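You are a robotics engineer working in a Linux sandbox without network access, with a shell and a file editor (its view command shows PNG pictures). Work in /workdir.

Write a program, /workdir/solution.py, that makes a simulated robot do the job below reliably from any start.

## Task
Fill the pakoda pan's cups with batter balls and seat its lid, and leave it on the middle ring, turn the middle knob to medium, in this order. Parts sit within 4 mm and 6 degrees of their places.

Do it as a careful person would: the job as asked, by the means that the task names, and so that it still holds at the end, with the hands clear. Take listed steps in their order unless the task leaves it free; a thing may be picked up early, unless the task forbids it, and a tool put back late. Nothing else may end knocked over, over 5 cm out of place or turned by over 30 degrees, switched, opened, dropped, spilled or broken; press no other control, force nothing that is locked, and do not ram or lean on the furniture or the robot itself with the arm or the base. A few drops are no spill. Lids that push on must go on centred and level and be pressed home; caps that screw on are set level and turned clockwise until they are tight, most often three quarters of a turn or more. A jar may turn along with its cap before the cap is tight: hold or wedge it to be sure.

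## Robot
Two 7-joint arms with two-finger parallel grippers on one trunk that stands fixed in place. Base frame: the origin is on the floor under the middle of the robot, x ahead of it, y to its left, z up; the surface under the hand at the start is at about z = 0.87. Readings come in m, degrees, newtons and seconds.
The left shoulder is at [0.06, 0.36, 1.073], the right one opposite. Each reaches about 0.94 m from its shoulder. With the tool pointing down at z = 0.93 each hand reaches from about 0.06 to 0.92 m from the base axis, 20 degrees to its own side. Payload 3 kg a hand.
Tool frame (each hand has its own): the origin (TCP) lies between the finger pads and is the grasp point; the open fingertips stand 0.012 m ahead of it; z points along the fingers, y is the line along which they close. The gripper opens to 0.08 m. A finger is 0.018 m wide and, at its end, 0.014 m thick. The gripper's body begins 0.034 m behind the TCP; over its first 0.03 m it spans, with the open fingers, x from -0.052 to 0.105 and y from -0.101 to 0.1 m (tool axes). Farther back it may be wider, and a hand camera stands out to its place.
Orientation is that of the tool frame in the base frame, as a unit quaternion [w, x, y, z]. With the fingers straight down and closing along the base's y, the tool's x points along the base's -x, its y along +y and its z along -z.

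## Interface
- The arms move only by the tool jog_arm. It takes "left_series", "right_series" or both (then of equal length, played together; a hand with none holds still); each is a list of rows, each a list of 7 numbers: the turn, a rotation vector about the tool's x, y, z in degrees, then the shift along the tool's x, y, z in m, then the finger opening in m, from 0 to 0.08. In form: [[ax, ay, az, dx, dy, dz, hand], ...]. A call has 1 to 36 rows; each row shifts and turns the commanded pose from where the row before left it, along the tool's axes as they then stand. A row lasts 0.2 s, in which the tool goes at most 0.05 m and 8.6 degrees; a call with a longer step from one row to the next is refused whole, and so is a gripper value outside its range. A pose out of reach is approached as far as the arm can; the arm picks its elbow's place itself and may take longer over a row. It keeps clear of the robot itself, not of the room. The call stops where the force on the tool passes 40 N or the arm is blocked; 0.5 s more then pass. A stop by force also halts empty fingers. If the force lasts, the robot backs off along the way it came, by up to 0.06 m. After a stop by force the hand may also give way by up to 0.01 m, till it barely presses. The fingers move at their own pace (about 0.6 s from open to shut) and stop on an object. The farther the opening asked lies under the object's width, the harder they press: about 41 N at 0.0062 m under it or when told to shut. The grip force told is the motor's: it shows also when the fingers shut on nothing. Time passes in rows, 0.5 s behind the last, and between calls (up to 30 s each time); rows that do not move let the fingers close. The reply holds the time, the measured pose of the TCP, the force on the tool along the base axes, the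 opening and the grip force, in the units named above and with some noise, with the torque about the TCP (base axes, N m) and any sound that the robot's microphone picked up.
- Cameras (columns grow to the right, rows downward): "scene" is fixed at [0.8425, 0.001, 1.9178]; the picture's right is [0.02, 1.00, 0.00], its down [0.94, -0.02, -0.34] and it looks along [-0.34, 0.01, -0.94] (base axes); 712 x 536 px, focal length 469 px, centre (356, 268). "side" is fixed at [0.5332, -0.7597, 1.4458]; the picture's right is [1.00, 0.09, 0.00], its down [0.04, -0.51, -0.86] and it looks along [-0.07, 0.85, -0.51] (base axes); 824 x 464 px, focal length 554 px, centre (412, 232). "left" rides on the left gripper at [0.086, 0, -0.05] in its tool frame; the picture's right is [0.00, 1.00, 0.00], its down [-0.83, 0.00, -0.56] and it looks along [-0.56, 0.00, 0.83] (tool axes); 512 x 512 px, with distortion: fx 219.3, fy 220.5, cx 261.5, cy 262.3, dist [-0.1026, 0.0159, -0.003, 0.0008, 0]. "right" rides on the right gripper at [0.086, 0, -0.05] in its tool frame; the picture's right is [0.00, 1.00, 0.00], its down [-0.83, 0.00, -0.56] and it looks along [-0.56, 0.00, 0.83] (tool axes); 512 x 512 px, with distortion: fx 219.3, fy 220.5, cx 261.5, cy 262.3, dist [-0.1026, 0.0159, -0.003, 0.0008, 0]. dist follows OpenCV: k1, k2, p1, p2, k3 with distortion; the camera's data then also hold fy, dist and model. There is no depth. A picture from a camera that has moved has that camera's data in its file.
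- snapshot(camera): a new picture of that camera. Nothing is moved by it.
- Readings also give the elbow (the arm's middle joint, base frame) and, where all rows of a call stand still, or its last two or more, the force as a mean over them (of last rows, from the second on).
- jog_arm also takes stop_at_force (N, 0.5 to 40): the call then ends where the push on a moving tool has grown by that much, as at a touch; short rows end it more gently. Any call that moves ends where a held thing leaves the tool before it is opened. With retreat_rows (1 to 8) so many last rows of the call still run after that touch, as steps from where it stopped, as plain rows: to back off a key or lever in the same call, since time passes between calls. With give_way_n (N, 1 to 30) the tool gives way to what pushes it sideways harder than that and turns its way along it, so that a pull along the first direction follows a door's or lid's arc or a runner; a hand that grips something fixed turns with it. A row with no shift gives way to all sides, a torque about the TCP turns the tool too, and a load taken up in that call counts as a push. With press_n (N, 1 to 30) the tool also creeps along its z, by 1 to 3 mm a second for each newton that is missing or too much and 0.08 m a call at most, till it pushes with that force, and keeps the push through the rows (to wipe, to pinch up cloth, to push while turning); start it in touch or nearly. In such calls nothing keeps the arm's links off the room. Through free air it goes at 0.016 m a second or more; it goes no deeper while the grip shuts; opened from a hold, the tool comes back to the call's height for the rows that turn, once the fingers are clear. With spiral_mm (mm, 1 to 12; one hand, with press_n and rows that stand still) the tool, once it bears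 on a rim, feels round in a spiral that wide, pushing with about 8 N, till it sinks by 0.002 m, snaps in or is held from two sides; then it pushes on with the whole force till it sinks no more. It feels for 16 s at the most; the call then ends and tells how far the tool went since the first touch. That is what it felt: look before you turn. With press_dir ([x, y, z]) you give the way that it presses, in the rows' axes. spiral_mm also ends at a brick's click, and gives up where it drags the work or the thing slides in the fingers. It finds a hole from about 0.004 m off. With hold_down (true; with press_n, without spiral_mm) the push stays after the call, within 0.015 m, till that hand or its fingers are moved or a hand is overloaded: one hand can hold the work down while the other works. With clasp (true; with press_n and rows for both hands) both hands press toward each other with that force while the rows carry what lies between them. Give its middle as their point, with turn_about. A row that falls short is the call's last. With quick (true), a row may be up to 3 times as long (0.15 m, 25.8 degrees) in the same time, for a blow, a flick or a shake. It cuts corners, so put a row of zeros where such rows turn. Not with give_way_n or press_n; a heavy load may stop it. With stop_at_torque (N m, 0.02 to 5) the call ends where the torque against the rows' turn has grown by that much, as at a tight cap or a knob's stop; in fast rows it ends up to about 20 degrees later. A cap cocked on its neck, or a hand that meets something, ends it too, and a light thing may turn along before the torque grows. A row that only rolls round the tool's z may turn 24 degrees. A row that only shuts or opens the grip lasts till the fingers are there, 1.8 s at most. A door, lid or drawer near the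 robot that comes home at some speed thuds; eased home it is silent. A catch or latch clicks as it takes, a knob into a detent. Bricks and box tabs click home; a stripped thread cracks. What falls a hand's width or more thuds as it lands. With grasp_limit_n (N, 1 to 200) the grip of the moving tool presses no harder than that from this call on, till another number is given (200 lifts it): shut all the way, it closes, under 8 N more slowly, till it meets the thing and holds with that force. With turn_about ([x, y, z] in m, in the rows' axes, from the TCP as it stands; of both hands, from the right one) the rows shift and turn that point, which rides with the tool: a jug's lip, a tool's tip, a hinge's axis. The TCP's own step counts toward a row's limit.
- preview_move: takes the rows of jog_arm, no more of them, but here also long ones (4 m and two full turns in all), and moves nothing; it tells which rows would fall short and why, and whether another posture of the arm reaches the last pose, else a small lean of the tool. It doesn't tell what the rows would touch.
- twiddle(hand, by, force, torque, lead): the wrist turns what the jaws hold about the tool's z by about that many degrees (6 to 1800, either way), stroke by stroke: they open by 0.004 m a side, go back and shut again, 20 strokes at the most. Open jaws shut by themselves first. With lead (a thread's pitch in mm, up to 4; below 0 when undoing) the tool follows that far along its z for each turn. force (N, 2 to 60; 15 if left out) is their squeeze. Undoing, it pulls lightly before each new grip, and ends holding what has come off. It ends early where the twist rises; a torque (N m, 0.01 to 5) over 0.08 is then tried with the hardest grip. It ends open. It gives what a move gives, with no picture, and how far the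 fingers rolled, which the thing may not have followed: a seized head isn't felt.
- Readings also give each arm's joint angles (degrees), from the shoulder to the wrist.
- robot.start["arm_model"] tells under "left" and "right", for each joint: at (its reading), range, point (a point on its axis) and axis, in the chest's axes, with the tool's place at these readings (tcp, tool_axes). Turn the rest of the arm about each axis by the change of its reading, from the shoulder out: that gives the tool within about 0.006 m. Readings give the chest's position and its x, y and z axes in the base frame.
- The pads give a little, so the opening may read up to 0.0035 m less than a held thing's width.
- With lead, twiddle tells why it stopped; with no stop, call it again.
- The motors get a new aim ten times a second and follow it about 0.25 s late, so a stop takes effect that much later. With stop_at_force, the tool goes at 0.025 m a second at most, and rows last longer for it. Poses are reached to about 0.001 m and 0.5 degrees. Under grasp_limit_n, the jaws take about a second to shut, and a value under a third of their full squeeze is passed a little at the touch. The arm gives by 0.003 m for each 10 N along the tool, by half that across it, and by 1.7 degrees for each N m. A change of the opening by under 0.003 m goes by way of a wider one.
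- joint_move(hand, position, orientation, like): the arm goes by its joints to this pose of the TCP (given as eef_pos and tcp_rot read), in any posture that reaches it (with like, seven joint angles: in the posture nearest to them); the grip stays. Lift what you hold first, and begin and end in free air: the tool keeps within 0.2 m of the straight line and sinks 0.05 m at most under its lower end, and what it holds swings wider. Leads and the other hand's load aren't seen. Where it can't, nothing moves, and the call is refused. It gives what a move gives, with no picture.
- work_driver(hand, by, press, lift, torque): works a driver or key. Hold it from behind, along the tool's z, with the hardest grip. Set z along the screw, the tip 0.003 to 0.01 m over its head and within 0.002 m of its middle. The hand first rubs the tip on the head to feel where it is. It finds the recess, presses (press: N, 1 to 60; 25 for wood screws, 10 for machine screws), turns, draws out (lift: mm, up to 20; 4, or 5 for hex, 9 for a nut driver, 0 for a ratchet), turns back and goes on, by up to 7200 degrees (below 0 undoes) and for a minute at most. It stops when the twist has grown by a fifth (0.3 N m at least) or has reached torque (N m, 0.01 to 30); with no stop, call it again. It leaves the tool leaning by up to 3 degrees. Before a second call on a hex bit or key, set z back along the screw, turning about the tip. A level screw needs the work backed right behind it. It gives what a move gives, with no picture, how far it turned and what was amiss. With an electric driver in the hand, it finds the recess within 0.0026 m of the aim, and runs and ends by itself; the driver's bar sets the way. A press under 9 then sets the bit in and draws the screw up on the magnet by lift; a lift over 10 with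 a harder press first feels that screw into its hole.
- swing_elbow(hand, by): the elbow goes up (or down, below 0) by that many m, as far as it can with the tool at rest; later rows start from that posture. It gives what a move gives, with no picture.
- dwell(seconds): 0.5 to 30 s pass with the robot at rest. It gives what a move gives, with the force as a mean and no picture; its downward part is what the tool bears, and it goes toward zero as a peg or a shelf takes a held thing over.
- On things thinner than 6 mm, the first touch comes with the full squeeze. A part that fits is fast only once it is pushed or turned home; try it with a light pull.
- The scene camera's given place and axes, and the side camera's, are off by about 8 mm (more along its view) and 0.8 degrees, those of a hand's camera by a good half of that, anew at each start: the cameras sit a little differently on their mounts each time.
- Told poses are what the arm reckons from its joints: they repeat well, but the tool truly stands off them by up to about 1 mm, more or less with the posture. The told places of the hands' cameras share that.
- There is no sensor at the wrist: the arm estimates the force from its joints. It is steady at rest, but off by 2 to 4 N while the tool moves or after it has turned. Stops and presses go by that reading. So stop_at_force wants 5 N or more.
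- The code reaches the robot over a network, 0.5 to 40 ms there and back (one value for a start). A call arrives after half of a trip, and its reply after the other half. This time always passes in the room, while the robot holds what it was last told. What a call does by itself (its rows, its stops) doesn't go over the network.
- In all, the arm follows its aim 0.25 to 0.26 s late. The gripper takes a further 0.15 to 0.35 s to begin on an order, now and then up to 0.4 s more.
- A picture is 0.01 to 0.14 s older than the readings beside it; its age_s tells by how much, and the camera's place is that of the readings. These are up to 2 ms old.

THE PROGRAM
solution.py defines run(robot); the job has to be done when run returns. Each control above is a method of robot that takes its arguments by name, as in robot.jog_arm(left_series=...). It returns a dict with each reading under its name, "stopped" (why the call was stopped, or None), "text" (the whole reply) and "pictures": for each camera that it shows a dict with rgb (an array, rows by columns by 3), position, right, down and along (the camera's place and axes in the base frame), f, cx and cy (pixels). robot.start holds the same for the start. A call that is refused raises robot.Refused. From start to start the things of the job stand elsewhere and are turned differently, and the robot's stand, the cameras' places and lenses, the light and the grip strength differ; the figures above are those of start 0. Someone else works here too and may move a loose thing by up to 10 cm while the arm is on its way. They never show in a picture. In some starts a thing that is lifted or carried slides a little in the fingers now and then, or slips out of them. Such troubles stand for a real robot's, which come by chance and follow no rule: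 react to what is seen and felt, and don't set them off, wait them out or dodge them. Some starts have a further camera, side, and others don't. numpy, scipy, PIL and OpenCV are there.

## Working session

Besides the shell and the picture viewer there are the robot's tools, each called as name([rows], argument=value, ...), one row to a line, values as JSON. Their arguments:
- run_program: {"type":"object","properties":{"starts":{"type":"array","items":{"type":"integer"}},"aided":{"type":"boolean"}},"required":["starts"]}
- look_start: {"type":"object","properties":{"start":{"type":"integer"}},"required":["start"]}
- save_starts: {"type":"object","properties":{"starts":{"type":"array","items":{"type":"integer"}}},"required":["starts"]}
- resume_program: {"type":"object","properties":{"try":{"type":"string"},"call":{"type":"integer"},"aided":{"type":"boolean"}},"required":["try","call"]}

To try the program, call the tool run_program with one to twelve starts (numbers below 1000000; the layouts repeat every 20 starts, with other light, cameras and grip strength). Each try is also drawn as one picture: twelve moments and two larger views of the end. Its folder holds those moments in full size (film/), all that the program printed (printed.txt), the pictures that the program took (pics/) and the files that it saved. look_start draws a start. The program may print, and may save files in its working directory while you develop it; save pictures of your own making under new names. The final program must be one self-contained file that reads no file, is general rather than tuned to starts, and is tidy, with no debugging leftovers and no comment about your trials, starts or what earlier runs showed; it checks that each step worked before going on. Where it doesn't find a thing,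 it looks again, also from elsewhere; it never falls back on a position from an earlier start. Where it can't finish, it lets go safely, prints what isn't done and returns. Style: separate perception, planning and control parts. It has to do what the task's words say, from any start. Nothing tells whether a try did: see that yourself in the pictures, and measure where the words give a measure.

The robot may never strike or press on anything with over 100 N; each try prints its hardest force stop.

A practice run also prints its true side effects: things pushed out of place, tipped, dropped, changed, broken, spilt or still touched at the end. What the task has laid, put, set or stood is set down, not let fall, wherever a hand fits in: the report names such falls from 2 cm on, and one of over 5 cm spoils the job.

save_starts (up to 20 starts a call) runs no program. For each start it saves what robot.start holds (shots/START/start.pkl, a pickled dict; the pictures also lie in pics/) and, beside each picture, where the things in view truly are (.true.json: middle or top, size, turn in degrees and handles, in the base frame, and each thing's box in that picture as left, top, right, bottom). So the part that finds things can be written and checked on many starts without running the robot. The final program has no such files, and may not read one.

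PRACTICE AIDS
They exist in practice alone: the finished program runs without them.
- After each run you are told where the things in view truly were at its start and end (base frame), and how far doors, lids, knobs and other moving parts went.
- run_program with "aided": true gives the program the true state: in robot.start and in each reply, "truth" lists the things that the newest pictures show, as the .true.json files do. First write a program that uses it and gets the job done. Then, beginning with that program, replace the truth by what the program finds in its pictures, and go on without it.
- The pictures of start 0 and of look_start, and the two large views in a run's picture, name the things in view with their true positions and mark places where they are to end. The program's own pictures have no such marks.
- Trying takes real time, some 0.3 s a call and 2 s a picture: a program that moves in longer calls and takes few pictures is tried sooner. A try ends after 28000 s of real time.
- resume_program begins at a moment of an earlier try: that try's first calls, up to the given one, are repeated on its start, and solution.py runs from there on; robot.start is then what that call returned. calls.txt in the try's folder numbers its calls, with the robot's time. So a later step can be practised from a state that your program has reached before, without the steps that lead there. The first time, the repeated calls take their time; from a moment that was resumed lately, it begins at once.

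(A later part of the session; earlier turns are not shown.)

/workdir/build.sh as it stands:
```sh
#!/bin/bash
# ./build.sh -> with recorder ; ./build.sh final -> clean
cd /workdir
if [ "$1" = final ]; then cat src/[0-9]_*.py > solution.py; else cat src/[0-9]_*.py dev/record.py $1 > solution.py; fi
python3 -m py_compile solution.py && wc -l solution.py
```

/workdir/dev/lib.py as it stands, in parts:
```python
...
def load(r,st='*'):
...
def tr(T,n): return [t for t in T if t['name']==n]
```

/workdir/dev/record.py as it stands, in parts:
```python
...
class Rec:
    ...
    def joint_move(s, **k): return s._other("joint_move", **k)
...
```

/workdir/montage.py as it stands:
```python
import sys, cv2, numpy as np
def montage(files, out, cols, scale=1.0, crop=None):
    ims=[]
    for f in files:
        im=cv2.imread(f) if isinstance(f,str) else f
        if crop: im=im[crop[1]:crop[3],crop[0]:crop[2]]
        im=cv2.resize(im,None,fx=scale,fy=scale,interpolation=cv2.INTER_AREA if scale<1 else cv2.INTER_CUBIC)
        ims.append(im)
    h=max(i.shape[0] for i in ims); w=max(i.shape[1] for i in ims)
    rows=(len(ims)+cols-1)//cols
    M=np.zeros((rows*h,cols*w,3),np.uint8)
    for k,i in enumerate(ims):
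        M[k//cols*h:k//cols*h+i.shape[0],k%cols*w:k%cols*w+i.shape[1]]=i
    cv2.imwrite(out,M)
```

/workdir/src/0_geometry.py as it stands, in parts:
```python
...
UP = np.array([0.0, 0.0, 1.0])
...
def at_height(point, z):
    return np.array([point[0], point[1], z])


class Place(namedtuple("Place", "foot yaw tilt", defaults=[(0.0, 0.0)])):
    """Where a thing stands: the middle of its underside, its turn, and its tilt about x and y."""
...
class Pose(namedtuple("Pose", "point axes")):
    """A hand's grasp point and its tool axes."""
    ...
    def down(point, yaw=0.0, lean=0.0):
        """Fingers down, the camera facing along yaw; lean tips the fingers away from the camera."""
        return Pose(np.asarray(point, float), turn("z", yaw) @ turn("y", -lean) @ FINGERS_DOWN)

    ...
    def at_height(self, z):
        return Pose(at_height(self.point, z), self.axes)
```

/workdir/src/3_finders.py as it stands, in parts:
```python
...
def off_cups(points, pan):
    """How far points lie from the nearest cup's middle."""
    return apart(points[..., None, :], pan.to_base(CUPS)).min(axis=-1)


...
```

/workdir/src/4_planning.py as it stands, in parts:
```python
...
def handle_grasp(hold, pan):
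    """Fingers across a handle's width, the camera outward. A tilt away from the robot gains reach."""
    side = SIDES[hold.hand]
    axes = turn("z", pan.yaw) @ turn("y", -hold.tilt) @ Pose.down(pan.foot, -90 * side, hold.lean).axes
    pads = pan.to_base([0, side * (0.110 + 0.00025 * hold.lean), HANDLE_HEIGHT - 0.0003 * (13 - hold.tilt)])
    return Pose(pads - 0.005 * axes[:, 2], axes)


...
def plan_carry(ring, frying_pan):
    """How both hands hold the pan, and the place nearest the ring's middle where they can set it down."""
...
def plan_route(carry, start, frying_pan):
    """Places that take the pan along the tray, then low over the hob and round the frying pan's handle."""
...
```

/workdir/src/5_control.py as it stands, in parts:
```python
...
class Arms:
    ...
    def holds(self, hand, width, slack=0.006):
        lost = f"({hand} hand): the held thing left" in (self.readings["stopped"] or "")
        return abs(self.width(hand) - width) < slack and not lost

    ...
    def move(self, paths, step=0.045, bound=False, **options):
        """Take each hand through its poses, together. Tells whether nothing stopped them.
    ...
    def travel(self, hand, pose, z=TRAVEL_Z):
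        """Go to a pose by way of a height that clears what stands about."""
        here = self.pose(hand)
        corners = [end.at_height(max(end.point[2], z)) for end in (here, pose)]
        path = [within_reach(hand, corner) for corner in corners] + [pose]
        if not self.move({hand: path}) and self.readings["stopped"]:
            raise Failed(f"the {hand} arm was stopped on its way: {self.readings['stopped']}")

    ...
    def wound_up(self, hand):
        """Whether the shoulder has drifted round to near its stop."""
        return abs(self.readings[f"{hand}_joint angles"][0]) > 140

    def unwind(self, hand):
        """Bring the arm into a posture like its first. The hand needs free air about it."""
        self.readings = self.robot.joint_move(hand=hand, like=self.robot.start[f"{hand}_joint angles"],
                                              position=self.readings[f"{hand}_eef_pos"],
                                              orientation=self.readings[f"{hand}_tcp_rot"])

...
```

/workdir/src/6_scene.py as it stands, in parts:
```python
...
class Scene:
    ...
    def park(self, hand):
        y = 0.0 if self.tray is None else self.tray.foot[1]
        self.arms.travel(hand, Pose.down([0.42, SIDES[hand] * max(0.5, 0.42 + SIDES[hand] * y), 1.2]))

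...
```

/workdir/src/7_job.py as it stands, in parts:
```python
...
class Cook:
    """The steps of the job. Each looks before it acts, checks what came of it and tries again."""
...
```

run_program(starts=[1,7,11,14,9,8,10,15], aided=true)

```text
start 1: the program ran to its end; ended at 382 s after 184 calls; force stops 0; side effects: none; picture: runs/020_start1/film.png
truly, at the start (base frame, m): middle ring top [0.894, 0.054, 0.916], turned -90.0 degrees; pakoda pan middle [0.461, 0.067, 0.888], turned -90.0 degrees; batter ball middle [0.426, -0.119, 0.888], turned -90.0 degrees; batter ball middle [0.352, -0.331, 0.884], turned -125.0 degrees; batter ball middle [0.53, -0.272, 0.888], turned 5.0 degrees; batter ball middle [0.411, -0.257, 0.888], turned -88.0 degrees; batter ball middle [0.456, -0.34, 0.884], turned 28.0 degrees; batter ball middle [0.552, -0.127, 0.888], turned 130.0 degrees; batter ball middle [0.464, -0.198, 0.888], turned -74.0 degrees; glass lid middle [0.459, 0.322, 0.904], turned -90.0 degrees; middle knob middle [0.638, -0.156, 0.904], turned to 0.0 degrees (shut 0.0, open 160.0); pakoda middle [0.748, 0.248, 0.933], turned 43.0 degrees; pakoda middle [0.738, 0.294, 0.933], turned 82.0 degrees; frying pan middle [0.754, 0.224, 0.948], turned -114.0 degrees; pakoda middle [0.784, 0.276, 0.932], turned 129.0 degrees; front right knob middle [0.638, -0.312, 0.904], turned to 0.0 degrees (shut 0.0, open 160.0)
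truly, at the end (base frame, m): middle ring top [0.894, 0.054, 0.916], turned -90.0 degrees; pakoda pan middle [0.894, 0.054, 0.93], turned -114.0 degrees; batter ball middle [0.892, 0.053, 0.935], turned -103.0 degrees; batter ball middle [0.929, 0.009, 0.935], turned 114.0 degrees; batter ball middle [0.838, 0.047, 0.935], turned -79.0 degrees; batter ball middle [0.862, 0.101, 0.935], turned 156.0 degrees; batter ball middle [0.875, 0.001, 0.935], turned 23.0 degrees; batter ball middle [0.952, 0.061, 0.935], turned 137.0 degrees; batter ball middle [0.916, 0.102, 0.935], turned -28.0 degrees; glass lid middle [0.895, 0.055, 0.967], turned -114.0 degrees; middle knob middle [0.638, -0.156, 0.904], turned to 129.6 degrees (shut 0.0, open 160.0); paper towel middle [0.465, -0.57, 0.87], its own corners [[0.358, -0.489, 0.871], [0.384, -0.677, 0.87], [0.572, -0.651, 0.87], [0.546, -0.463, 0.87]], 100% lying open; front right knob middle [0.638, -0.312, 0.904], turned to 0.0 degrees (shut 0.0, open 160.0)
truly, parts that move: middle knob turns from 0 (shut) to 160 (open) degrees: 0 at the start, 0 to 129.6 on the way, 129.6 at the end; front right knob turns from 0 (shut) to 160 (open) degrees: 0 at the start, 0 to 0 on the way, 0 at the end; front left knob turns from 0 (shut) to 160 (open) degrees: 160 at the start, 160 to 160 on the way, 160 at the end; back left knob turns from 0 (shut) to 160 (open) degrees: 0 at the start, 0 to 0 on the way, 0 at the end; back right knob turns from 0 (shut) to 160 (open) degrees: 0 at the start, 0 to 0 on the way, 0 at the end; top pan drawer slides from 0 (shut) to 475 (open) mm: 0 at the start, 0 to 0 on the way, 0 at the end
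calls 184 pictures 51 t 381.6

start 7: the program ran to its end; ended at 397 s after 198 calls; force stops 0; side effects: none; picture: runs/020_start7/film.png
truly, at the start (base frame, m): middle ring top [0.844, -0.046, 0.916], turned -90.0 degrees; pakoda pan middle [0.414, -0.003, 0.888], turned -89.0 degrees; batter ball middle [0.381, -0.188, 0.888], turned -89.0 degrees; batter ball middle [0.505, -0.166, 0.888], turned 157.0 degrees; batter ball middle [0.327, -0.426, 0.884], turned -171.0 degrees; batter ball middle [0.324, -0.194, 0.888], turned -14.0 degrees; batter ball middle [0.515, -0.274, 0.888], turned 43.0 degrees; batter ball middle [0.374, -0.347, 0.888], turned 135.0 degrees; batter ball middle [0.461, -0.432, 0.884], turned -113.0 degrees; glass lid middle [0.409, 0.252, 0.904], turned -89.0 degrees; middle knob middle [0.588, -0.256, 0.904], turned to 0.0 degrees (shut 0.0, open 160.0); front right knob middle [0.588, -0.412, 0.904], turned to 0.0 degrees (shut 0.0, open 160.0); back right knob middle [0.588, -0.334, 0.904], turned to 0.0 degrees (shut 0.0, open 160.0); pakoda middle [0.698, 0.148, 0.933], turned 43.0 degrees; frying pan middle [0.704, 0.124, 0.948], turned -114.0 degrees; pakoda middle [0.688, 0.194, 0.933], turned 82.0 degrees
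truly, at the end (base frame, m): middle ring top [0.844, -0.046, 0.916], turned -90.0 degrees; pakoda pan middle [0.843, -0.045, 0.93], turned -85.0 degrees; batter ball middle [0.843, -0.046, 0.935], turned -74.0 degrees; batter ball middle [0.888, -0.012, 0.935], turned -167.0 degrees; batter ball middle [0.894, -0.067, 0.935], turned 139.0 degrees; batter ball middle [0.84, 0.01, 0.935], turned 82.0 degrees; batter ball middle [0.794, -0.022, 0.935], turned 19.0 degrees; batter ball middle [0.801, -0.076, 0.935], turned 82.0 degrees; batter ball middle [0.848, -0.102, 0.935], turned -37.0 degrees; glass lid middle [0.842, -0.046, 0.967], turned -85.0 degrees; middle knob middle [0.588, -0.256, 0.904], turned to 129.7 degrees (shut 0.0, open 160.0); front right knob middle [0.588, -0.412, 0.904], turned to 0.0 degrees (shut 0.0, open 160.0); paper towel middle [0.415, -0.67, 0.87], its own corners [[0.308, -0.589, 0.871], [0.334, -0.777, 0.87], [0.522, -0.751, 0.87], [0.496, -0.563, 0.87]], 100% lying open; back right knob middle [0.588, -0.334, 0.904], turned to 0.0 degrees (shut 0.0, open 160.0); batter bowl middle [0.68, 0.655, 0.911], turned -90.0 degrees; large steel plate middle [0.69, -0.65, 0.882], turned -90.0 degrees
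truly, parts that move: middle knob turns from 0 (shut) to 160 (open) degrees: 0 at the start, 0 to 129.7 on the way, 129.7 at the end; front right knob turns from 0 (shut) to 160 (open) degrees: 0 at the start, 0 to 0 on the way, 0 at the end; back right knob turns from 0 (shut) to 160 (open) degrees: 0 at the start, 0 to 0 on the way, 0 at the end; front left knob turns from 0 (shut) to 160 (open) degrees: 160 at the start, 160 to 160 on the way, 160 at the end; back left knob turns from 0 (shut) to 160 (open) degrees: 0 at the start, 0 to 0 on the way, 0 at the end; top pan drawer slides from 0 (shut) to 475 (open) mm: 0 at the start, 0 to 0 on the way, 0 at the end
calls 198 pictures 53 t 397.4
  !! 148 seat_lid/put_lid/feel {'stopped': "stopped in row 7 (left hand): the force on the tool changed by as much as was asked; t

start 11: the program ran to its end; ended at 371 s after 185 calls; force stops 0; side effects: none; picture: runs/020_start11/film.png
truly, at the start (base frame, m): middle ring top [0.794, 0.054, 0.916], turned -90.0 degrees; pakoda pan middle [0.343, 0.08, 0.888], turned -91.0 degrees; batter ball middle [0.305, -0.105, 0.888], turned -91.0 degrees; batter ball middle [0.411, -0.116, 0.888], turned 85.0 degrees; batter ball middle [0.255, -0.185, 0.888], turned 4.0 degrees; batter ball middle [0.258, -0.33, 0.884], turned -14.0 degrees; batter ball middle [0.457, -0.339, 0.884], turned -7.0 degrees; batter ball middle [0.371, -0.209, 0.888], turned -36.0 degrees; batter ball middle [0.327, -0.327, 0.884], turned -167.0 degrees; glass lid middle [0.347, 0.335, 0.904], turned -91.0 degrees; middle knob middle [0.538, -0.156, 0.904], turned to 0.0 degrees (shut 0.0, open 160.0); front right knob middle [0.538, -0.312, 0.904], turned to 0.0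 degrees (shut 0.0, open 160.0); back right knob middle [0.538, -0.234, 0.904], turned to 0.0 degrees (shut 0.0, open 160.0); small burner cap middle [0.683, -0.208, 0.906], turned -90.0 degrees; small burner crown middle [0.683, -0.208, 0.895], turned -90.0 degrees; front left knob middle [0.538, 0.0, 0.904], turned to 160.0 degrees (shut 0.0, open 160.0)
truly, at the end (base frame, m): middle ring top [0.794, 0.054, 0.916], turned -90.0 degrees; pakoda pan middle [0.793, 0.054, 0.93], turned -90.0 degrees; batter ball middle [0.794, 0.055, 0.935], turned -81.0 degrees; batter ball middle [0.843, 0.085, 0.935], turned 95.0 degrees; batter ball middle [0.794, 0.111, 0.935], turned 91.0 degrees; batter ball middle [0.791, -0.003, 0.937], turned 147.0 degrees; batter ball middle [0.839, 0.026, 0.935], turned -81.0 degrees; batter ball middle [0.743, 0.082, 0.935], turned -84.0 degrees; batter ball middle [0.744, 0.028, 0.935], turned 162.0 degrees; glass lid middle [0.793, 0.055, 0.967], turned -90.0 degrees; middle knob middle [0.538, -0.156, 0.904], turned to 130.5 degrees (shut 0.0, open 160.0); paper towel middle [0.365, -0.57, 0.87], its own corners [[0.258, -0.489, 0.871], [0.284, -0.677, 0.87], [0.472, -0.651, 0.87], [0.446, -0.463, 0.87]], 100% lying open; front right knob middle [0.538, -0.312, 0.904], turned to 0.0 degrees (shut 0.0, open 160.0); large steel plate middle [0.64, -0.55, 0.882], turned -90.0 degrees; pakoda middle [0.662, 0.336, 0.932], turned -27.0 degrees; pakoda middle [0.638, 0.294, 0.933], turned 82.0 degrees
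truly, parts that move: middle knob turns from 0 (shut) to 160 (open) degrees: 0 at the start, 0 to 130.5 on the way, 130.5 at the end; front right knob turns from 0 (shut) to 160 (open) degrees: 0 at the start, 0 to 0 on the way, 0 at the end; back right knob turns from 0 (shut) to 160 (open) degrees: 0 at the start, 0 to 0 on the way, 0 at the end; front left knob turns from 0 (shut) to 160 (open) degrees: 160 at the start, 160 to 160 on the way, 160 at the end; back left knob turns from 0 (shut) to 160 (open) degrees: 0 at the start, 0 to 0 on the way, 0 at the end
calls 185 pictures 53 t 370.9
  !! 97 fill_cups/bring_balls/place_ball/carry {'stopped': 'self-made (right hand): the held thing left the tool'}

start 14: the program ran to its end; ended at 384 s after 192 calls; force stops 0; side effects: none; picture: runs/020_start14/film.png
truly, at the start (base frame, m): middle ring top [0.844, -0.046, 0.916], turned -90.0 degrees; pakoda pan middle [0.408, -0.039, 0.888], turned -89.0 degrees; batter ball middle [0.375, -0.225, 0.888], turned -89.0 degrees; batter ball middle [0.447, -0.224, 0.888], turned -36.0 degrees; batter ball middle [0.494, -0.364, 0.888], turned 116.0 degrees; batter ball middle [0.317, -0.436, 0.884], turned 9.0 degrees; batter ball middle [0.446, -0.441, 0.884], turned 11.0 degrees; batter ball middle [0.425, -0.294, 0.888], turned 158.0 degrees; batter ball middle [0.318, -0.203, 0.888], turned -13.0 degrees; glass lid middle [0.404, 0.216, 0.904], turned -89.0 degrees; middle knob middle [0.588, -0.256, 0.904], turned to 0.0 degrees (shut 0.0, open 160.0); pakoda middle [0.698, 0.148, 0.933], turned 43.0 degrees; front left knob middle [0.588, -0.1, 0.904], turned to 160.0 degrees (shut 0.0, open 160.0); back right knob middle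 [0.588, -0.334, 0.904], turned to 0.0 degrees (shut 0.0, open 160.0); front right knob middle [0.588, -0.412, 0.904], turned to 0.0 degrees (shut 0.0, open 160.0); frying pan middle [0.704, 0.124, 0.948], turned -114.0 degrees
truly, at the end (base frame, m): middle ring top [0.844, -0.046, 0.916], turned -90.0 degrees; pakoda pan middle [0.843, -0.047, 0.93], turned -89.0 degrees; batter ball middle [0.841, 0.008, 0.935], turned -18.0 degrees; batter ball middle [0.891, -0.02, 0.935], turned 1.0 degrees; batter ball middle [0.794, -0.075, 0.935], turned 149.0 degrees; batter ball middle [0.891, -0.073, 0.935], turned -96.0 degrees; batter ball middle [0.845, -0.104, 0.935], turned 29.0 degrees; batter ball middle [0.794, -0.019, 0.935], turned 109.0 degrees; batter ball middle [0.843, -0.047, 0.935], turned 17.0 degrees; glass lid middle [0.841, -0.047, 0.967], turned -87.0 degrees; middle knob middle [0.588, -0.256, 0.904], turned to 129.4 degrees (shut 0.0, open 160.0); front right knob middle [0.588, -0.412, 0.904], turned to 0.0 degrees (shut 0.0, open 160.0); paper towel middle [0.415, -0.67, 0.87], its own corners [[0.308, -0.589, 0.871], [0.334, -0.777, 0.87], [0.522, -0.751, 0.87], [0.496, -0.563, 0.87]], 100% lying open; back right knob middle [0.588, -0.334, 0.904], turned to 0.0 degrees (shut 0.0, open 160.0); batter bowl middle [0.68, 0.655, 0.911], turned -90.0 degrees; large steel plate middle [0.69, -0.65, 0.882], turned -90.0 degrees
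truly, parts that move: middle knob turns from 0 (shut) to 160 (open) degrees: 0 at the start, 0 to 129.6 on the way, 129.4 at the end; front left knob turns from 0 (shut) to 160 (open) degrees: 160 at the start, 160 to 160 on the way, 160 at the end; back right knob turns from 0 (shut) to 160 (open) degrees: 0 at the start, 0 to 0 on the way, 0 at the end; front right knob turns from 0 (shut) to 160 (open) degrees: 0 at the start, 0 to 0 on the way, 0 at the end; back left knob turns from 0 (shut) to 160 (open) degrees: 0 at the start, 0 to 0 on the way, 0 at the end; top pan drawer slides from 0 (shut) to 475 (open) mm: 0 at the start, 0 to 0 on the way, 0 at the end
calls 192 pictures 56 t 384.4
  !! 85 fill_cups/bring_balls/place_ball/carry {'stopped': 'stopped in row 12 (right hand): the held thing left the tool; the comm
  !! 135 seat_lid/put_lid/carry {'stopped': 'stopped in row 9 (left hand): the held thing left the tool; the commanded pose is now
  !! 145 seat_lid/put_lid/feel {'stopped': "stopped in row 6 (left hand): the force on the tool changed by as much as was asked; t

start 9: the program ran to its end; ended at 350 s after 177 calls; force stops 0; side effects: none; picture: runs/020_start9/film.png
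truly, at the start (base frame, m): middle ring top [0.794, 0.004, 0.916], turned -90.0 degrees; pakoda pan middle [0.356, 0.014, 0.888], turned -89.0 degrees; batter ball middle [0.325, -0.172, 0.888], turned -89.0 degrees; batter ball middle [0.444, -0.169, 0.888], turned 138.0 degrees; batter ball middle [0.292, -0.238, 0.888], turned 17.0 degrees; batter ball middle [0.354, -0.281, 0.888], turned -170.0 degrees; batter ball middle [0.289, -0.388, 0.884], turned -105.0 degrees; batter ball middle [0.402, -0.366, 0.884], turned -10.0 degrees; batter ball middle [0.455, -0.299, 0.888], turned -23.0 degrees; glass lid middle [0.351, 0.269, 0.904], turned -89.0 degrees; middle knob middle [0.538, -0.206, 0.904], turned to 0.0 degrees (shut 0.0, open 160.0); front right knob middle [0.538, -0.362, 0.904], turned to 0.0 degrees (shut 0.0, open 160.0); back right knob middle [0.538, -0.284, 0.904], turned to 0.0 degrees (shut 0.0, open 160.0); small burner cap middle [0.683, -0.258, 0.906], turned -90.0 degrees; back left knob middle [0.538, -0.128, 0.904], turned to 0.0 degrees (shut 0.0, open 160.0); small burner crown middle [0.683, -0.258, 0.895], turned -90.0 degrees
truly, at the end (base frame, m): middle ring top [0.794, 0.004, 0.916], turned -90.0 degrees; pakoda pan middle [0.795, 0.005, 0.93], turned -90.0 degrees; batter ball middle [0.794, 0.004, 0.935], turned -79.0 degrees; batter ball middle [0.843, 0.032, 0.935], turned 163.0 degrees; batter ball middle [0.796, 0.06, 0.935], turned 88.0 degrees; batter ball middle [0.747, 0.032, 0.935], turned 139.0 degrees; batter ball middle [0.846, -0.023, 0.935], turned 95.0 degrees; batter ball middle [0.796, -0.054, 0.935], turned -9.0 degrees; batter ball middle [0.748, -0.026, 0.935], turned 9.0 degrees; glass lid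 middle [0.795, 0.003, 0.967], turned -90.0 degrees; middle knob middle [0.538, -0.206, 0.904], turned to 130.5 degrees (shut 0.0, open 160.0); front right knob middle [0.538, -0.362, 0.904], turned to 0.0 degrees (shut 0.0, open 160.0); paper towel middle [0.365, -0.62, 0.87], its own corners [[0.258, -0.539, 0.871], [0.284, -0.727, 0.87], [0.472, -0.701, 0.87], [0.446, -0.513, 0.87]], 100% lying open; back right knob middle [0.538, -0.284, 0.904], turned to 0.0 degrees (shut 0.0, open 160.0); large steel plate middle [0.64, -0.6, 0.882], turned -90.0 degrees; batter bowl middle [0.63, 0.705, 0.911], turned -90.0 degrees
truly, parts that move: middle knob turns from 0 (shut) to 160 (open) degrees: 0 at the start, 0 to 130.5 on the way, 130.5 at the end; front right knob turns from 0 (shut) to 160 (open) degrees: 0 at the start, 0 to 0 on the way, 0 at the end; back right knob turns from 0 (shut) to 160 (open) degrees: 0 at the start, 0 to 0 on the way, 0 at the end; back left knob turns from 0 (shut) to 160 (open) degrees: 0 at the start, 0 to 0 on the way, 0 at the end; front left knob turns from 0 (shut) to 160 (open) degrees: 160 at the start, 160 to 160 on the way, 160 at the end
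calls 177 pictures 49 t 350.2
  !! 146 move_pan/carry_pan/lead_pan {'stopped': 'self-made (right hand): the held thing left the tool'}
  !! 150 move_pan/carry_pan/regain_handle/feel {'stopped': "stopped in row 11 (right hand): the force on the tool changed by as mu

start 8: the program ran to its end; ended at 410 s after 202 calls; force stops 0; side effects: none; picture: runs/020_start8/film.png
truly, at the start (base frame, m): middle ring top [0.794, 0.154, 0.916], turned -90.0 degrees; pakoda pan middle [0.359, 0.198, 0.888], turned -89.0 degrees; batter ball middle [0.326, 0.013, 0.888], turned -89.0 degrees; batter ball middle [0.277, 0.038, 0.888], turned -3.0 degrees; batter ball middle [0.408, -0.105, 0.888], turned -132.0 degrees; batter ball middle [0.414, -0.238, 0.884], turned 73.0 degrees; batter ball middle [0.394, 0.001, 0.888], turned -121.0 degrees; batter ball middle [0.274, -0.138, 0.888], turned -91.0 degrees; batter ball middle [0.345, -0.135, 0.888], turned 10.0 degrees; glass lid middle [0.355, 0.453, 0.904], turned -89.0 degrees; middle knob middle [0.538, -0.056, 0.904], turned to 0.0 degrees (shut 0.0, open 160.0); back right knob middle [0.538, -0.134, 0.904], turned to 0.0 degrees (shut 0.0, open 160.0); front right knob middle [0.538, -0.212, 0.904], turned to 0.0 degrees (shut 0.0, open 160.0); back left knob middle [0.538, 0.022, 0.904], turned to 0.0 degrees (shut 0.0, open 160.0); pakoda middle [0.648, 0.348, 0.933], turned 43.0 degrees; pakoda middle [0.638, 0.394, 0.933], turned 82.0 degrees
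truly, at the end (base frame, m): middle ring top [0.794, 0.154, 0.916], turned -90.0 degrees; pakoda pan middle [0.793, 0.154, 0.93], turned -95.0 degrees; batter ball middle [0.792, 0.154, 0.935], turned -84.0 degrees; batter ball middle [0.844, 0.178, 0.935], turned 17.0 degrees; batter ball middle [0.747, 0.188, 0.935], turned 173.0 degrees; batter ball middle [0.839, 0.122, 0.935], turned 18.0 degrees; batter ball middle [0.797, 0.211, 0.935], turned -55.0 degrees; batter ball middle [0.786, 0.094, 0.935], turned -39.0 degrees; batter ball middle [0.742, 0.131, 0.935], turned -62.0 degrees; glass lid middle [0.792, 0.153, 0.967], turned -97.0 degrees; middle knob middle [0.538, -0.056, 0.904], turned to 129.7 degrees (shut 0.0, open 160.0); paper towel middle [0.365, -0.47, 0.87], its own corners [[0.258, -0.389, 0.871], [0.284, -0.577, 0.87], [0.472, -0.551, 0.87], [0.446, -0.363, 0.87]], 100% lying open; large steel plate middle [0.64, -0.45, 0.882], turned -90.0 degrees; pakoda middle [0.662, 0.436, 0.932], turned -27.0 degrees; pakoda middle [0.638, 0.394, 0.933], turned 82.0 degrees; front right knob middle [0.538, -0.212, 0.904], turned to 0.0 degrees (shut 0.0, open 160.0)
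truly, parts that move: middle knob turns from 0 (shut) to 160 (open) degrees: 0 at the start, 0 to 129.7 on the way, 129.7 at the end; back right knob turns from 0 (shut) to 160 (open) degrees: 0 at the start, 0 to 0 on the way, 0 at the end; front right knob turns from 0 (shut) to 160 (open) degrees: 0 at the start, 0 to 0 on the way, 0 at the end; back left knob turns from 0 (shut) to 160 (open) degrees: 0 at the start, 0 to 0 on the way, 0 at the end; front left knob turns from 0 (shut) to 160 (open) degrees: 160 at the start, 160 to 160 on the way, 160 at the end
calls 202 pictures 56 t 409.6
  !! 37 fill_cups/bring_balls/place_ball/carry {'stopped': 'stopped in row 8 (right hand): the held thing left the tool; the comma
  !! 157 move_pan/carry_pan/lead_pan {'stopped': 'self-made (left hand): the held thing left the tool'}

start 10: the program ran to its end; ended at 319 s after 162 calls; force stops 0; side effects: none; picture: runs/020_start10/film.png
truly, at the start (base frame, m): middle ring top [0.844, 0.104, 0.916], turned -90.0 degrees; pakoda pan middle [0.404, 0.113, 0.888], turned -88.0 degrees; batter ball middle [0.374, -0.074, 0.888], turned -88.0 degrees; batter ball middle [0.48, -0.199, 0.888], turned 145.0 degrees; batter ball middle [0.343, -0.14, 0.888], turned 18.0 degrees; batter ball middle [0.475, -0.117, 0.888], turned -69.0 degrees; batter ball middle [0.356, -0.29, 0.884], turned -69.0 degrees; batter ball middle [0.487, -0.282, 0.884], turned -62.0 degrees; batter ball middle [0.504, -0.061, 0.888], turned -96.0 degrees; glass lid middle [0.394, 0.367, 0.904], turned -88.0 degrees; middle knob middle [0.588, -0.106, 0.904], turned to 0.0 degrees (shut 0.0, open 160.0); front right knob middle [0.588, -0.262, 0.904], turned to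 0.0 degrees (shut 0.0, open 160.0); back right knob middle [0.588, -0.184, 0.904], turned to 0.0 degrees (shut 0.0, open 160.0); front left knob middle [0.588, 0.05, 0.904], turned to 160.0 degrees (shut 0.0, open 160.0); long steel tray middle [0.404, 0.113, 0.876], turned -88.0 degrees; pakoda middle [0.698, 0.298, 0.933], turned 43.0 degrees
truly, at the end (base frame, m): middle ring top [0.844, 0.104, 0.916], turned -90.0 degrees; pakoda pan middle [0.825, 0.032, 0.93], turned -91.0 degrees; batter ball middle [0.822, 0.029, 0.935], turned -81.0 degrees; batter ball middle [0.774, 0.005, 0.935], turned -149.0 degrees; batter ball middle [0.776, 0.059, 0.935], turned -32.0 degrees; batter ball middle [0.826, 0.086, 0.935], turned 0.0 degrees; batter ball middle [0.873, 0.002, 0.935], turned 178.0 degrees; batter ball middle [0.821, -0.028, 0.935], turned -61.0 degrees; batter ball middle [0.871, 0.056, 0.935], turned -68.0 degrees; glass lid middle [0.825, 0.034, 0.967], turned -93.0 degrees; middle knob middle [0.588, -0.106, 0.904], turned to 0.0 degrees (shut 0.0, open 160.0); paper towel middle [0.415, -0.52, 0.87], its own corners [[0.308, -0.439, 0.871], [0.334, -0.627, 0.87], [0.522, -0.601, 0.87], [0.496, -0.413, 0.87]], 100% lying open; front right knob middle [0.588, -0.262, 0.904], turned to 0.0 degrees (shut 0.0, open 160.0); pakoda middle [0.712, 0.386, 0.932], turned -27.0 degrees; large steel plate middle [0.69, -0.5, 0.882], turned -90.0 degrees; pakoda middle [0.688, 0.344, 0.933], turned 82.0 degrees
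truly, parts that move: middle knob turns from 0 (shut) to 160 (open) degrees: 0 at the start, 0 to 0 on the way, 0 at the end; front right knob turns from 0 (shut) to 160 (open) degrees: 0 at the start, 0 to 0 on the way, 0 at the end; back right knob turns from 0 (shut) to 160 (open) degrees: 0 at the start, 0 to 0 on the way, 0 at the end; front left knob turns from 0 (shut) to 160 (open) degrees: 160 at the start, 160 to 160 on the way, 160 at the end; back left knob turns from 0 (shut) to 160 (open) degrees: 0 at the start, 0 to 0 on the way, 0 at the end
Not done: setting the pan on the middle ring, turning the middle knob to medium, seeing that the pan still stands on the ring (the pan is nowhere to be seen).
calls 162 pictures 49 t 318.9
  !! 147 move_pan/carry_pan/lead_pan {'stopped': 'self-made (left hand): the held thing left the tool'}

start 15: the program ran to its end; ended at 377 s after 188 calls; force stops 0; side effects: none; picture: runs/020_start15/film.png
truly, at the start (base frame, m): middle ring top [0.794, 0.104, 0.916], turned -90.0 degrees; pakoda pan middle [0.363, 0.145, 0.888], turned -91.0 degrees; batter ball middle [0.325, -0.04, 0.888], turned -91.0 degrees; batter ball middle [0.376, -0.166, 0.888], turned -130.0 degrees; batter ball middle [0.319, -0.095, 0.888], turned -101.0 degrees; batter ball middle [0.26, -0.234, 0.886], turned -176.0 degrees; batter ball middle [0.381, -0.084, 0.888], turned -120.0 degrees; batter ball middle [0.267, -0.159, 0.888], turned -100.0 degrees; batter ball middle [0.349, -0.286, 0.884], turned 120.0 degrees; glass lid middle [0.365, 0.4, 0.904], turned -91.0 degrees; middle knob middle [0.538, -0.106, 0.904], turned to 0.0 degrees (shut 0.0, open 160.0); front right knob middle [0.538,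 -0.262, 0.904], turned to 0.0 degrees (shut 0.0, open 160.0); pakoda middle [0.648, 0.298, 0.933], turned 43.0 degrees; back right knob middle [0.538, -0.184, 0.904], turned to 0.0 degrees (shut 0.0, open 160.0); front left knob middle [0.538, 0.05, 0.904], turned to 160.0 degrees (shut 0.0, open 160.0); frying pan middle [0.654, 0.274, 0.948], turned -114.0 degrees
truly, at the end (base frame, m): middle ring top [0.794, 0.104, 0.916], turned -90.0 degrees; pakoda pan middle [0.794, 0.105, 0.93], turned -90.0 degrees; batter ball middle [0.795, 0.105, 0.935], turned -142.0 degrees; batter ball middle [0.746, 0.133, 0.935], turned 159.0 degrees; batter ball middle [0.795, 0.159, 0.935], turned -28.0 degrees; batter ball middle [0.792, 0.052, 0.935], turned -156.0 degrees; batter ball middle [0.841, 0.133, 0.935], turned -109.0 degrees; batter ball middle [0.744, 0.075, 0.935], turned -70.0 degrees; batter ball middle [0.842, 0.076, 0.935], turned 75.0 degrees; glass lid middle [0.794, 0.105, 0.967], turned -90.0 degrees; middle knob middle [0.538, -0.106, 0.904], turned to 128.4 degrees (shut 0.0, open 160.0); paper towel middle [0.365, -0.52, 0.87], its own corners [[0.258, -0.439, 0.871], [0.284, -0.627, 0.87], [0.472, -0.601, 0.87], [0.446, -0.413, 0.87]], 100% lying open; large steel plate middle [0.64, -0.5, 0.882], turned -90.0 degrees; front right knob middle [0.538, -0.262, 0.904], turned to 0.0 degrees (shut 0.0, open 160.0); pakoda middle [0.662, 0.386, 0.932], turned -27.0 degrees; pakoda middle [0.638, 0.344, 0.933], turned 82.0 degrees
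truly, parts that move: middle knob turns from 0 (shut) to 160 (open) degrees: 0 at the start, 0 to 128.4 on the way, 128.4 at the end; front right knob turns from 0 (shut) to 160 (open) degrees: 0 at the start, 0 to 0 on the way, 0 at the end; back right knob turns from 0 (shut) to 160 (open) degrees: 0 at the start, 0 to 0 on the way, 0 at the end; front left knob turns from 0 (shut) to 160 (open) degrees: 160 at the start, 160 to 160 on the way, 160 at the end; back left knob turns from 0 (shut) to 160 (open) degrees: 0 at the start, 0 to 0 on the way, 0 at the end
calls 188 pictures 54 t 377.4
  !! 61 fill_cups/bring_balls/place_ball/carry {'stopped': 'stopped in row 8 (right hand): the held thing left the tool; the comma
```

```bash
cd /workdir && ls runs/020_start8 && tail -c 300 runs/020_start8/calls.txt; cd dev; cat > t40.py <<'E'
from lib import *
import re,os
for d in sorted(os.listdir('/workdir/runs')):
    m=re.match(r'(\d+)_start(\d+)',d)
    if not m or int(m[1]) not in eval(sys.argv[1]): continue
    S=pickle.load(open('/workdir/runs/'+d+'/shots.pkl','rb'))
    def offs(s):
        t=tr(s['truth'],'pakoda pan')[0]; tp=Place(np.array(t['centre'])-0.014*UP,t['yaw']+90)
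        return ' '.join('%.1f%s'%(1000*off_cups(np.array(b['centre']),tp),'/%d'%b['tilt'] if b['tilt']>2 else '') for b in tr(s['truth'],'batter ball'))
    log=open('/workdir/runs/'+d+'/log.txt').read()
    print(d,offs([s for s in S if 'look_into' in s['tag']][-1]),'|',offs([s for s in S if tr(s['truth'],'pakoda pan')][-1]),'reseats',log.count('reseat_ball/travel'),'unwind',log.count('joint_move'))
E
python3 t40.py "(18,20)"; grep -h "swing\|joint_move" ../runs/020_start{7,14,9}/log.txt | sed 's/move_pan\///; s/take_handles.raise_elbow.swing_elbow//' | cut -c1-190
```

```text
calls.txt
film
film.png
log.txt
pics
printed.txt
shots.pkl
solution.py
379.8 s jog_arm
189 379.8 s snapshot
190 382.2 s jog_arm
191 382.2 s snapshot
192 385.4 s jog_arm
193 387.7 s jog_arm
194 389.6 s jog_arm
195 394.4 s jog_arm
196 395.7 s jog_arm
197 399.6 s jog_arm
198 399.6 s snapshot
199 402.6 s jog_arm
200 402.6 s snapshot
201 405.1 s jog_arm
202 409.6 s jog_arm
018_start0 2.0 1.8 2.1 2.0 0.1 1.7 1.1 | 2.0 2.0 2.3 2.5 0.4 2.0 0.6 reseats 0 unwind 0
018_start1 1.0 2.1 1.1 3.4 3.6 4.5 2.0 | 0.0 1.7 1.2 2.7 4.7 4.4 1.4 reseats 2 unwind 0
018_start11 1.0 2.7 2.9 5.6 3.2 1.0 3.1 | 1.4 2.5 2.8 5.0 3.6 1.5 3.4 reseats 3 unwind 0
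018_start12 0.5 0.0 2.5 1.0 1.4 3.5 1.5 | 1.1 2.0 5.1 1.2 5.1 3.2 2.3 reseats 0 unwind 0
018_start16 2.2 2.9 1.0 2.2 2.1 2.0 1.1 | 2.2 4.3 2.2 2.5 1.8 2.2 2.1 reseats 0 unwind 0
018_start19 3.2 1.0 2.7 2.3 1.3 2.0 0.0 | 2.8 1.7 3.0 2.8 2.3 2.8 0.8 reseats 0 unwind 0
018_start4 2.8 3.0 2.0 0.0 1.5 1.8 2.1 | 3.2 3.3 2.2 0.8 2.2 2.3 1.7 reseats 0 unwind 0
018_start5 2.0 1.3 1.4 1.0 1.3 3.3 1.5 | 2.0 1.6 1.4 3.3 1.5 4.9 0.9 reseats 0 unwind 0
018_start7 2.2 1.5 3.3 2.0 0.9 3.5 2.2 | 2.0 1.5 3.7 1.0 0.2 4.1 2.0 reseats 1 unwind 0
018_start9 0.2 2.4 2.2 1.0 4.2 1.4 3.3 | 0.2 0.9 3.2 1.0 2.2 2.0 3.0 reseats 0 unwind 0
020_start1 2.8 1.0 1.5 1.9 2.3 1.0 3.6 | 2.2 2.1 1.2 1.9 4.2 2.6 3.3 reseats 1 unwind 0
020_start10 2.8 0.6 2.3 2.2 0.8 2.2 2.2 | 4.2 2.0 2.1 2.0 1.2 5.0 4.3 reseats 0 unwind 0
020_start11 2.2 2.7 2.3 1.4/100 2.0 1.0 2.1 | 1.4 3.4 1.4 2.2/100 2.5 1.5 2.1 reseats 2 unwind 0
020_start14 2.0 1.8 0.2 1.5 2.3 1.0 1.0 | 1.4 1.8 1.3 1.5 1.4 0.9 0.0 reseats 0 unwind 0
020_start15 1.0 1.3 3.0 2.8 2.0 3.0 1.5 | 1.0 0.5 2.2 3.6 1.5 2.5 1.1 reseats 0 unwind 0
020_start7 1.4 1.2 2.1 3.0 2.0 3.5 1.4 | 1.0 1.2 1.7 2.0 1.9 4.0 1.2 reseats 3 unwind 0
020_start8 2.2 1.0 0.2 2.2 1.0 1.0 0.2 | 1.0 0.4 1.9 0.2 1.5 4.7 0.7 reseats 0 unwind 0
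020_start9 1.0 0.2 1.4 1.5 4.2 1.4 2.9 | 1.4 1.1 1.4 1.1 2.5 3.2 3.4 reseats 0 unwind 0
162 304.7 carry_pan/ right [71.4, -22.5, -42.7, 159.1, -1.0, 23.8, -61.1] > [66.0, -20.9, -36.2, 159.0, 5.6, 24.0, -65.8] [0.4087, -0.1187, 0.971] None
164 309.9 carry_pan/ left [8.5, -15.7, 33.4, 151.2, -11.9, 39.6, -38.1] > [8.5, -15.8, 33.3, 151.2, -11.9, 39.6, -38.1] [0.3998, 0.1045, 0.9707] None
176 350.4 centre_pan/ right [30.0, 58.0, -42.2, 49.7, 55.8, 79.7, -99.8] > [18.5, 52.2, -15.4, 51.4, 33.2, 72.9, -94.5] [0.8378, -0.1526, 1.0119] None
141 267.4 carry_pan/ right [53.7, -22.7, -17.5, 162.2, 20.2, 28.8, -71.2] > [53.7, -22.7, -17.5, 162.2, 20.2, 28.8, -71.2] [0.3601, -0.1044, 0.9687] None
143 272.5 carry_pan/ left [22.4, -21.3, 17.4, 156.7, 8.7, 44.1, -56.4] > [22.4, -21.3, 17.4, 156.7, 8.7, 44.1, -56.4] [0.3554, 0.1221, 0.9699] None
```

```bash
cd /workdir && cat > dev/x22.py <<'E'

def _run(robot):
    c=Cook(robot); a=c.arms; c.scene.park('left'); J=lambda: '%4d %3d %4d |'%tuple(a.readings['right_joint angles'][:3])
    home=robot.start['right_joint angles']
    for p,ring in (((.414,-.003),(.844,-.046)),((.408,-.12),(.844,-.046)),((.356,.014),(.794,.004)),((.343,.08),(.794,.054)),((.35,-.04),(.794,-.046)),((.45,.056),(.894,.054))):
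        ring=np.r_[ring,.916]; pan=Place(np.r_[p,.874],0.); fp=Place(ring+[-.108,.2445,0],-113.5)
        k=plan_carry(ring,fp); route=plan_route(k,pan,fp); h=k.holds[1]
        if route is None: print(p,'no route'); continue
        for like in (home,[75,-22,-45,150,0,30,-60],[-20,-20,60,150,0,30,-60]):
            P=handle_grasp(h,pan).at_height(1.06); q=Rotation.from_matrix(P.axes).as_quat()
            a.travel('right',Pose.down([.5,-.25,1.15],60))
            a.readings=robot.joint_move(hand='right',position=P.point.tolist(),orientation=[q[3],*q[:3]],like=list(like)); s=J()
            a.move({'right':[P.at_height(.93)]}); s+=J()
            ok=a.move({'right':[handle_grasp(h,route[1])]},step=.012); s+=J()
            ok&=a.move({'right':[handle_grasp(h,r) for r in route[2:4]]},step=.012); s+=J()
            print(p,s,ok)
            if a.wound_up('right'): c.scene.park('right'); s=J(); a.unwind('right'); print('unwound',s,J())
E
./build.sh dev/x22.py
```

```text
1496 solution.py
```

run_program(starts=[8], aided=true)

```text
start 8: the program ran to its end; ended at 252 s after 75 calls; force stops 0; side effects: none; picture: runs/021_start8/film.png
truly, at the start (base frame, m): middle ring top [0.794, 0.154, 0.916], turned -90.0 degrees; pakoda pan middle [0.359, 0.198, 0.888], turned -89.0 degrees; batter ball middle [0.326, 0.013, 0.888], turned -89.0 degrees; batter ball middle [0.277, 0.038, 0.888], turned -3.0 degrees; batter ball middle [0.408, -0.105, 0.888], turned -132.0 degrees; batter ball middle [0.414, -0.238, 0.884], turned 73.0 degrees; batter ball middle [0.394, 0.001, 0.888], turned -121.0 degrees; batter ball middle [0.274, -0.138, 0.888], turned -91.0 degrees; batter ball middle [0.345, -0.135, 0.888], turned 10.0 degrees; glass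 lid middle [0.355, 0.453, 0.904], turned -89.0 degrees; middle knob middle [0.538, -0.056, 0.904], turned to 0.0 degrees (shut 0.0, open 160.0); back right knob middle [0.538, -0.134, 0.904], turned to 0.0 degrees (shut 0.0, open 160.0); front right knob middle [0.538, -0.212, 0.904], turned to 0.0 degrees (shut 0.0, open 160.0); back left knob middle [0.538, 0.022, 0.904], turned to 0.0 degrees (shut 0.0, open 160.0); pakoda middle [0.648, 0.348, 0.933], turned 43.0 degrees; pakoda middle [0.638, 0.394, 0.933], turned 82.0 degrees
truly, at the end (base frame, m): middle ring top [0.794, 0.154, 0.916], turned -90.0 degrees; pakoda pan middle [0.359, 0.198, 0.888], turned -89.0 degrees; batter ball middle [0.326, 0.013, 0.888], turned -89.0 degrees; batter ball middle [0.277, 0.038, 0.888], turned -3.0 degrees; batter ball middle [0.408, -0.105, 0.888], turned -132.0 degrees; batter ball middle [0.414, -0.238, 0.884], turned 73.0 degrees; batter ball middle [0.394, 0.001, 0.888], turned -121.0 degrees; batter ball middle [0.274, -0.138, 0.888], turned -91.0 degrees; batter ball middle [0.345, -0.135, 0.888], turned 10.0 degrees; glass lid middle [0.355, 0.453, 0.904], turned -89.0 degrees; middle knob middle [0.538, -0.056, 0.904], turned to 0.0 degrees (shut 0.0, open 160.0); right pan support middle [0.807, -0.108, 0.903], turned -90.0 degrees; small burner cap middle [0.683, -0.108, 0.906], turned -90.0 degrees; medium burner cap middle [0.911, -0.112, 0.906], turned -90.0 degrees; small burner crown middle [0.683, -0.108, 0.895], turned -90.0 degrees; medium burner crown middle [0.911, -0.112, 0.895], turned -90.0 degrees
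truly, parts that move: middle knob turns from 0 (shut) to 160 (open) degrees: 0 at the start, 0 to 0 on the way, 0 at the end; back right knob turns from 0 (shut) to 160 (open) degrees: 0 at the start, 0 to 0 on the way, 0 at the end; front right knob turns from 0 (shut) to 160 (open) degrees: 0 at the start, 0 to 0 on the way, 0 at the end; back left knob turns from 0 (shut) to 160 (open) degrees: 0 at the start, 0 to 0 on the way, 0 at the end; front left knob turns from 0 (shut) to 160 (open) degrees: 160 at the start, 160 to 160 on the way, 160 at the end; top pan drawer slides from 0 (shut) to 475 (open) mm: 0 at the start, 0 to 0 on the way, 0 at the end
 |   8 -10   26 |  -9 -22    5 |   6  52    7 | True
(0.408, -0.12)   85 -84  -62 |  81 -78  -85 |  68 -81  -76 | 158 -78  -98 | True
unwound   57 -62  -47 |   15 -37  -28 |
(0.408, -0.12)   50 -45  -37 |  59 -28  -53 |  47 -38  -56 | 163 -63 -126 | True
unwound   38 -46  -42 |   15 -36  -28 |
(0.408, -0.12)   -6 -38   18 |  -1 -20   20 | -13 -23    9 |   4  52   10 | True
(0.356, 0.014)   83 -47  -48 |  94 -30  -67 |  58 -54  -62 | 159 -62 -119 | True
unwound   37 -46  -40 |   15 -36  -27 |
(0.356, 0.014)   66 -38  -30 |  78 -21  -44 |  45 -42  -46 | 162 -59 -125 | True
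unwound  106  43 -142 |   16 -37  -28 |
(0.356, 0.014)   10 -35   24 |  14 -16   27 |   0 -32   10 |   9  45    8 | True
(0.343, 0.08)   85 -34  -40 | 102 -17  -59 |  58 -45  -51 | 163 -74 -105 | True
Traceback (most recent call last):
  File "solution.py", line 1475, in run
    try: _run(_rec)
         ~~~~^^^^^^
  File "solution.py", line 1496, in _run
    if a.wound_up('right'): c.scene.park('right'); s=J(); a.unwind('right'); print('unwound',s,J())
                                                          ~~~~~~~~^^^^^^^^^
  File "solution.py", line 838, in unwind
    self.readings = self.robot.joint_move(hand=hand, like=self.robot.start[f"{hand}_joint angles"],
                    ~~~~~~~~~~~~~~~~~~~~~^^^^^^^^^^^^^^^^^^^^^^^^^^^^^^^^^^^^^^^^^^^^^^^^^^^^^^^^^^
  File "solution.py", line 1439, in joint_move
    def joint_move(s, **k): return s._other("joint_move", **k)
                                   ~~~~~~~~^^^^^^^^^^^^^^^^^^^
  File "solution.py", line 1436, in _other
    h = k["hand"]; b = s.last[h + "_joint angles"]; o = s.last = getattr(s.r, name)(**k); s.n += 1
                                                                 ~~~~~~~~~~~~~~~~~~^^^^^
Refused: it found no way there; nothing moved
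calls 74 pictures 0 t 252.3
  !! 74 _run/park/travel {'right hand out of reach, approached as far as the arm can': 'row 2 (row 2: joint 1 at its end (1 is at
```

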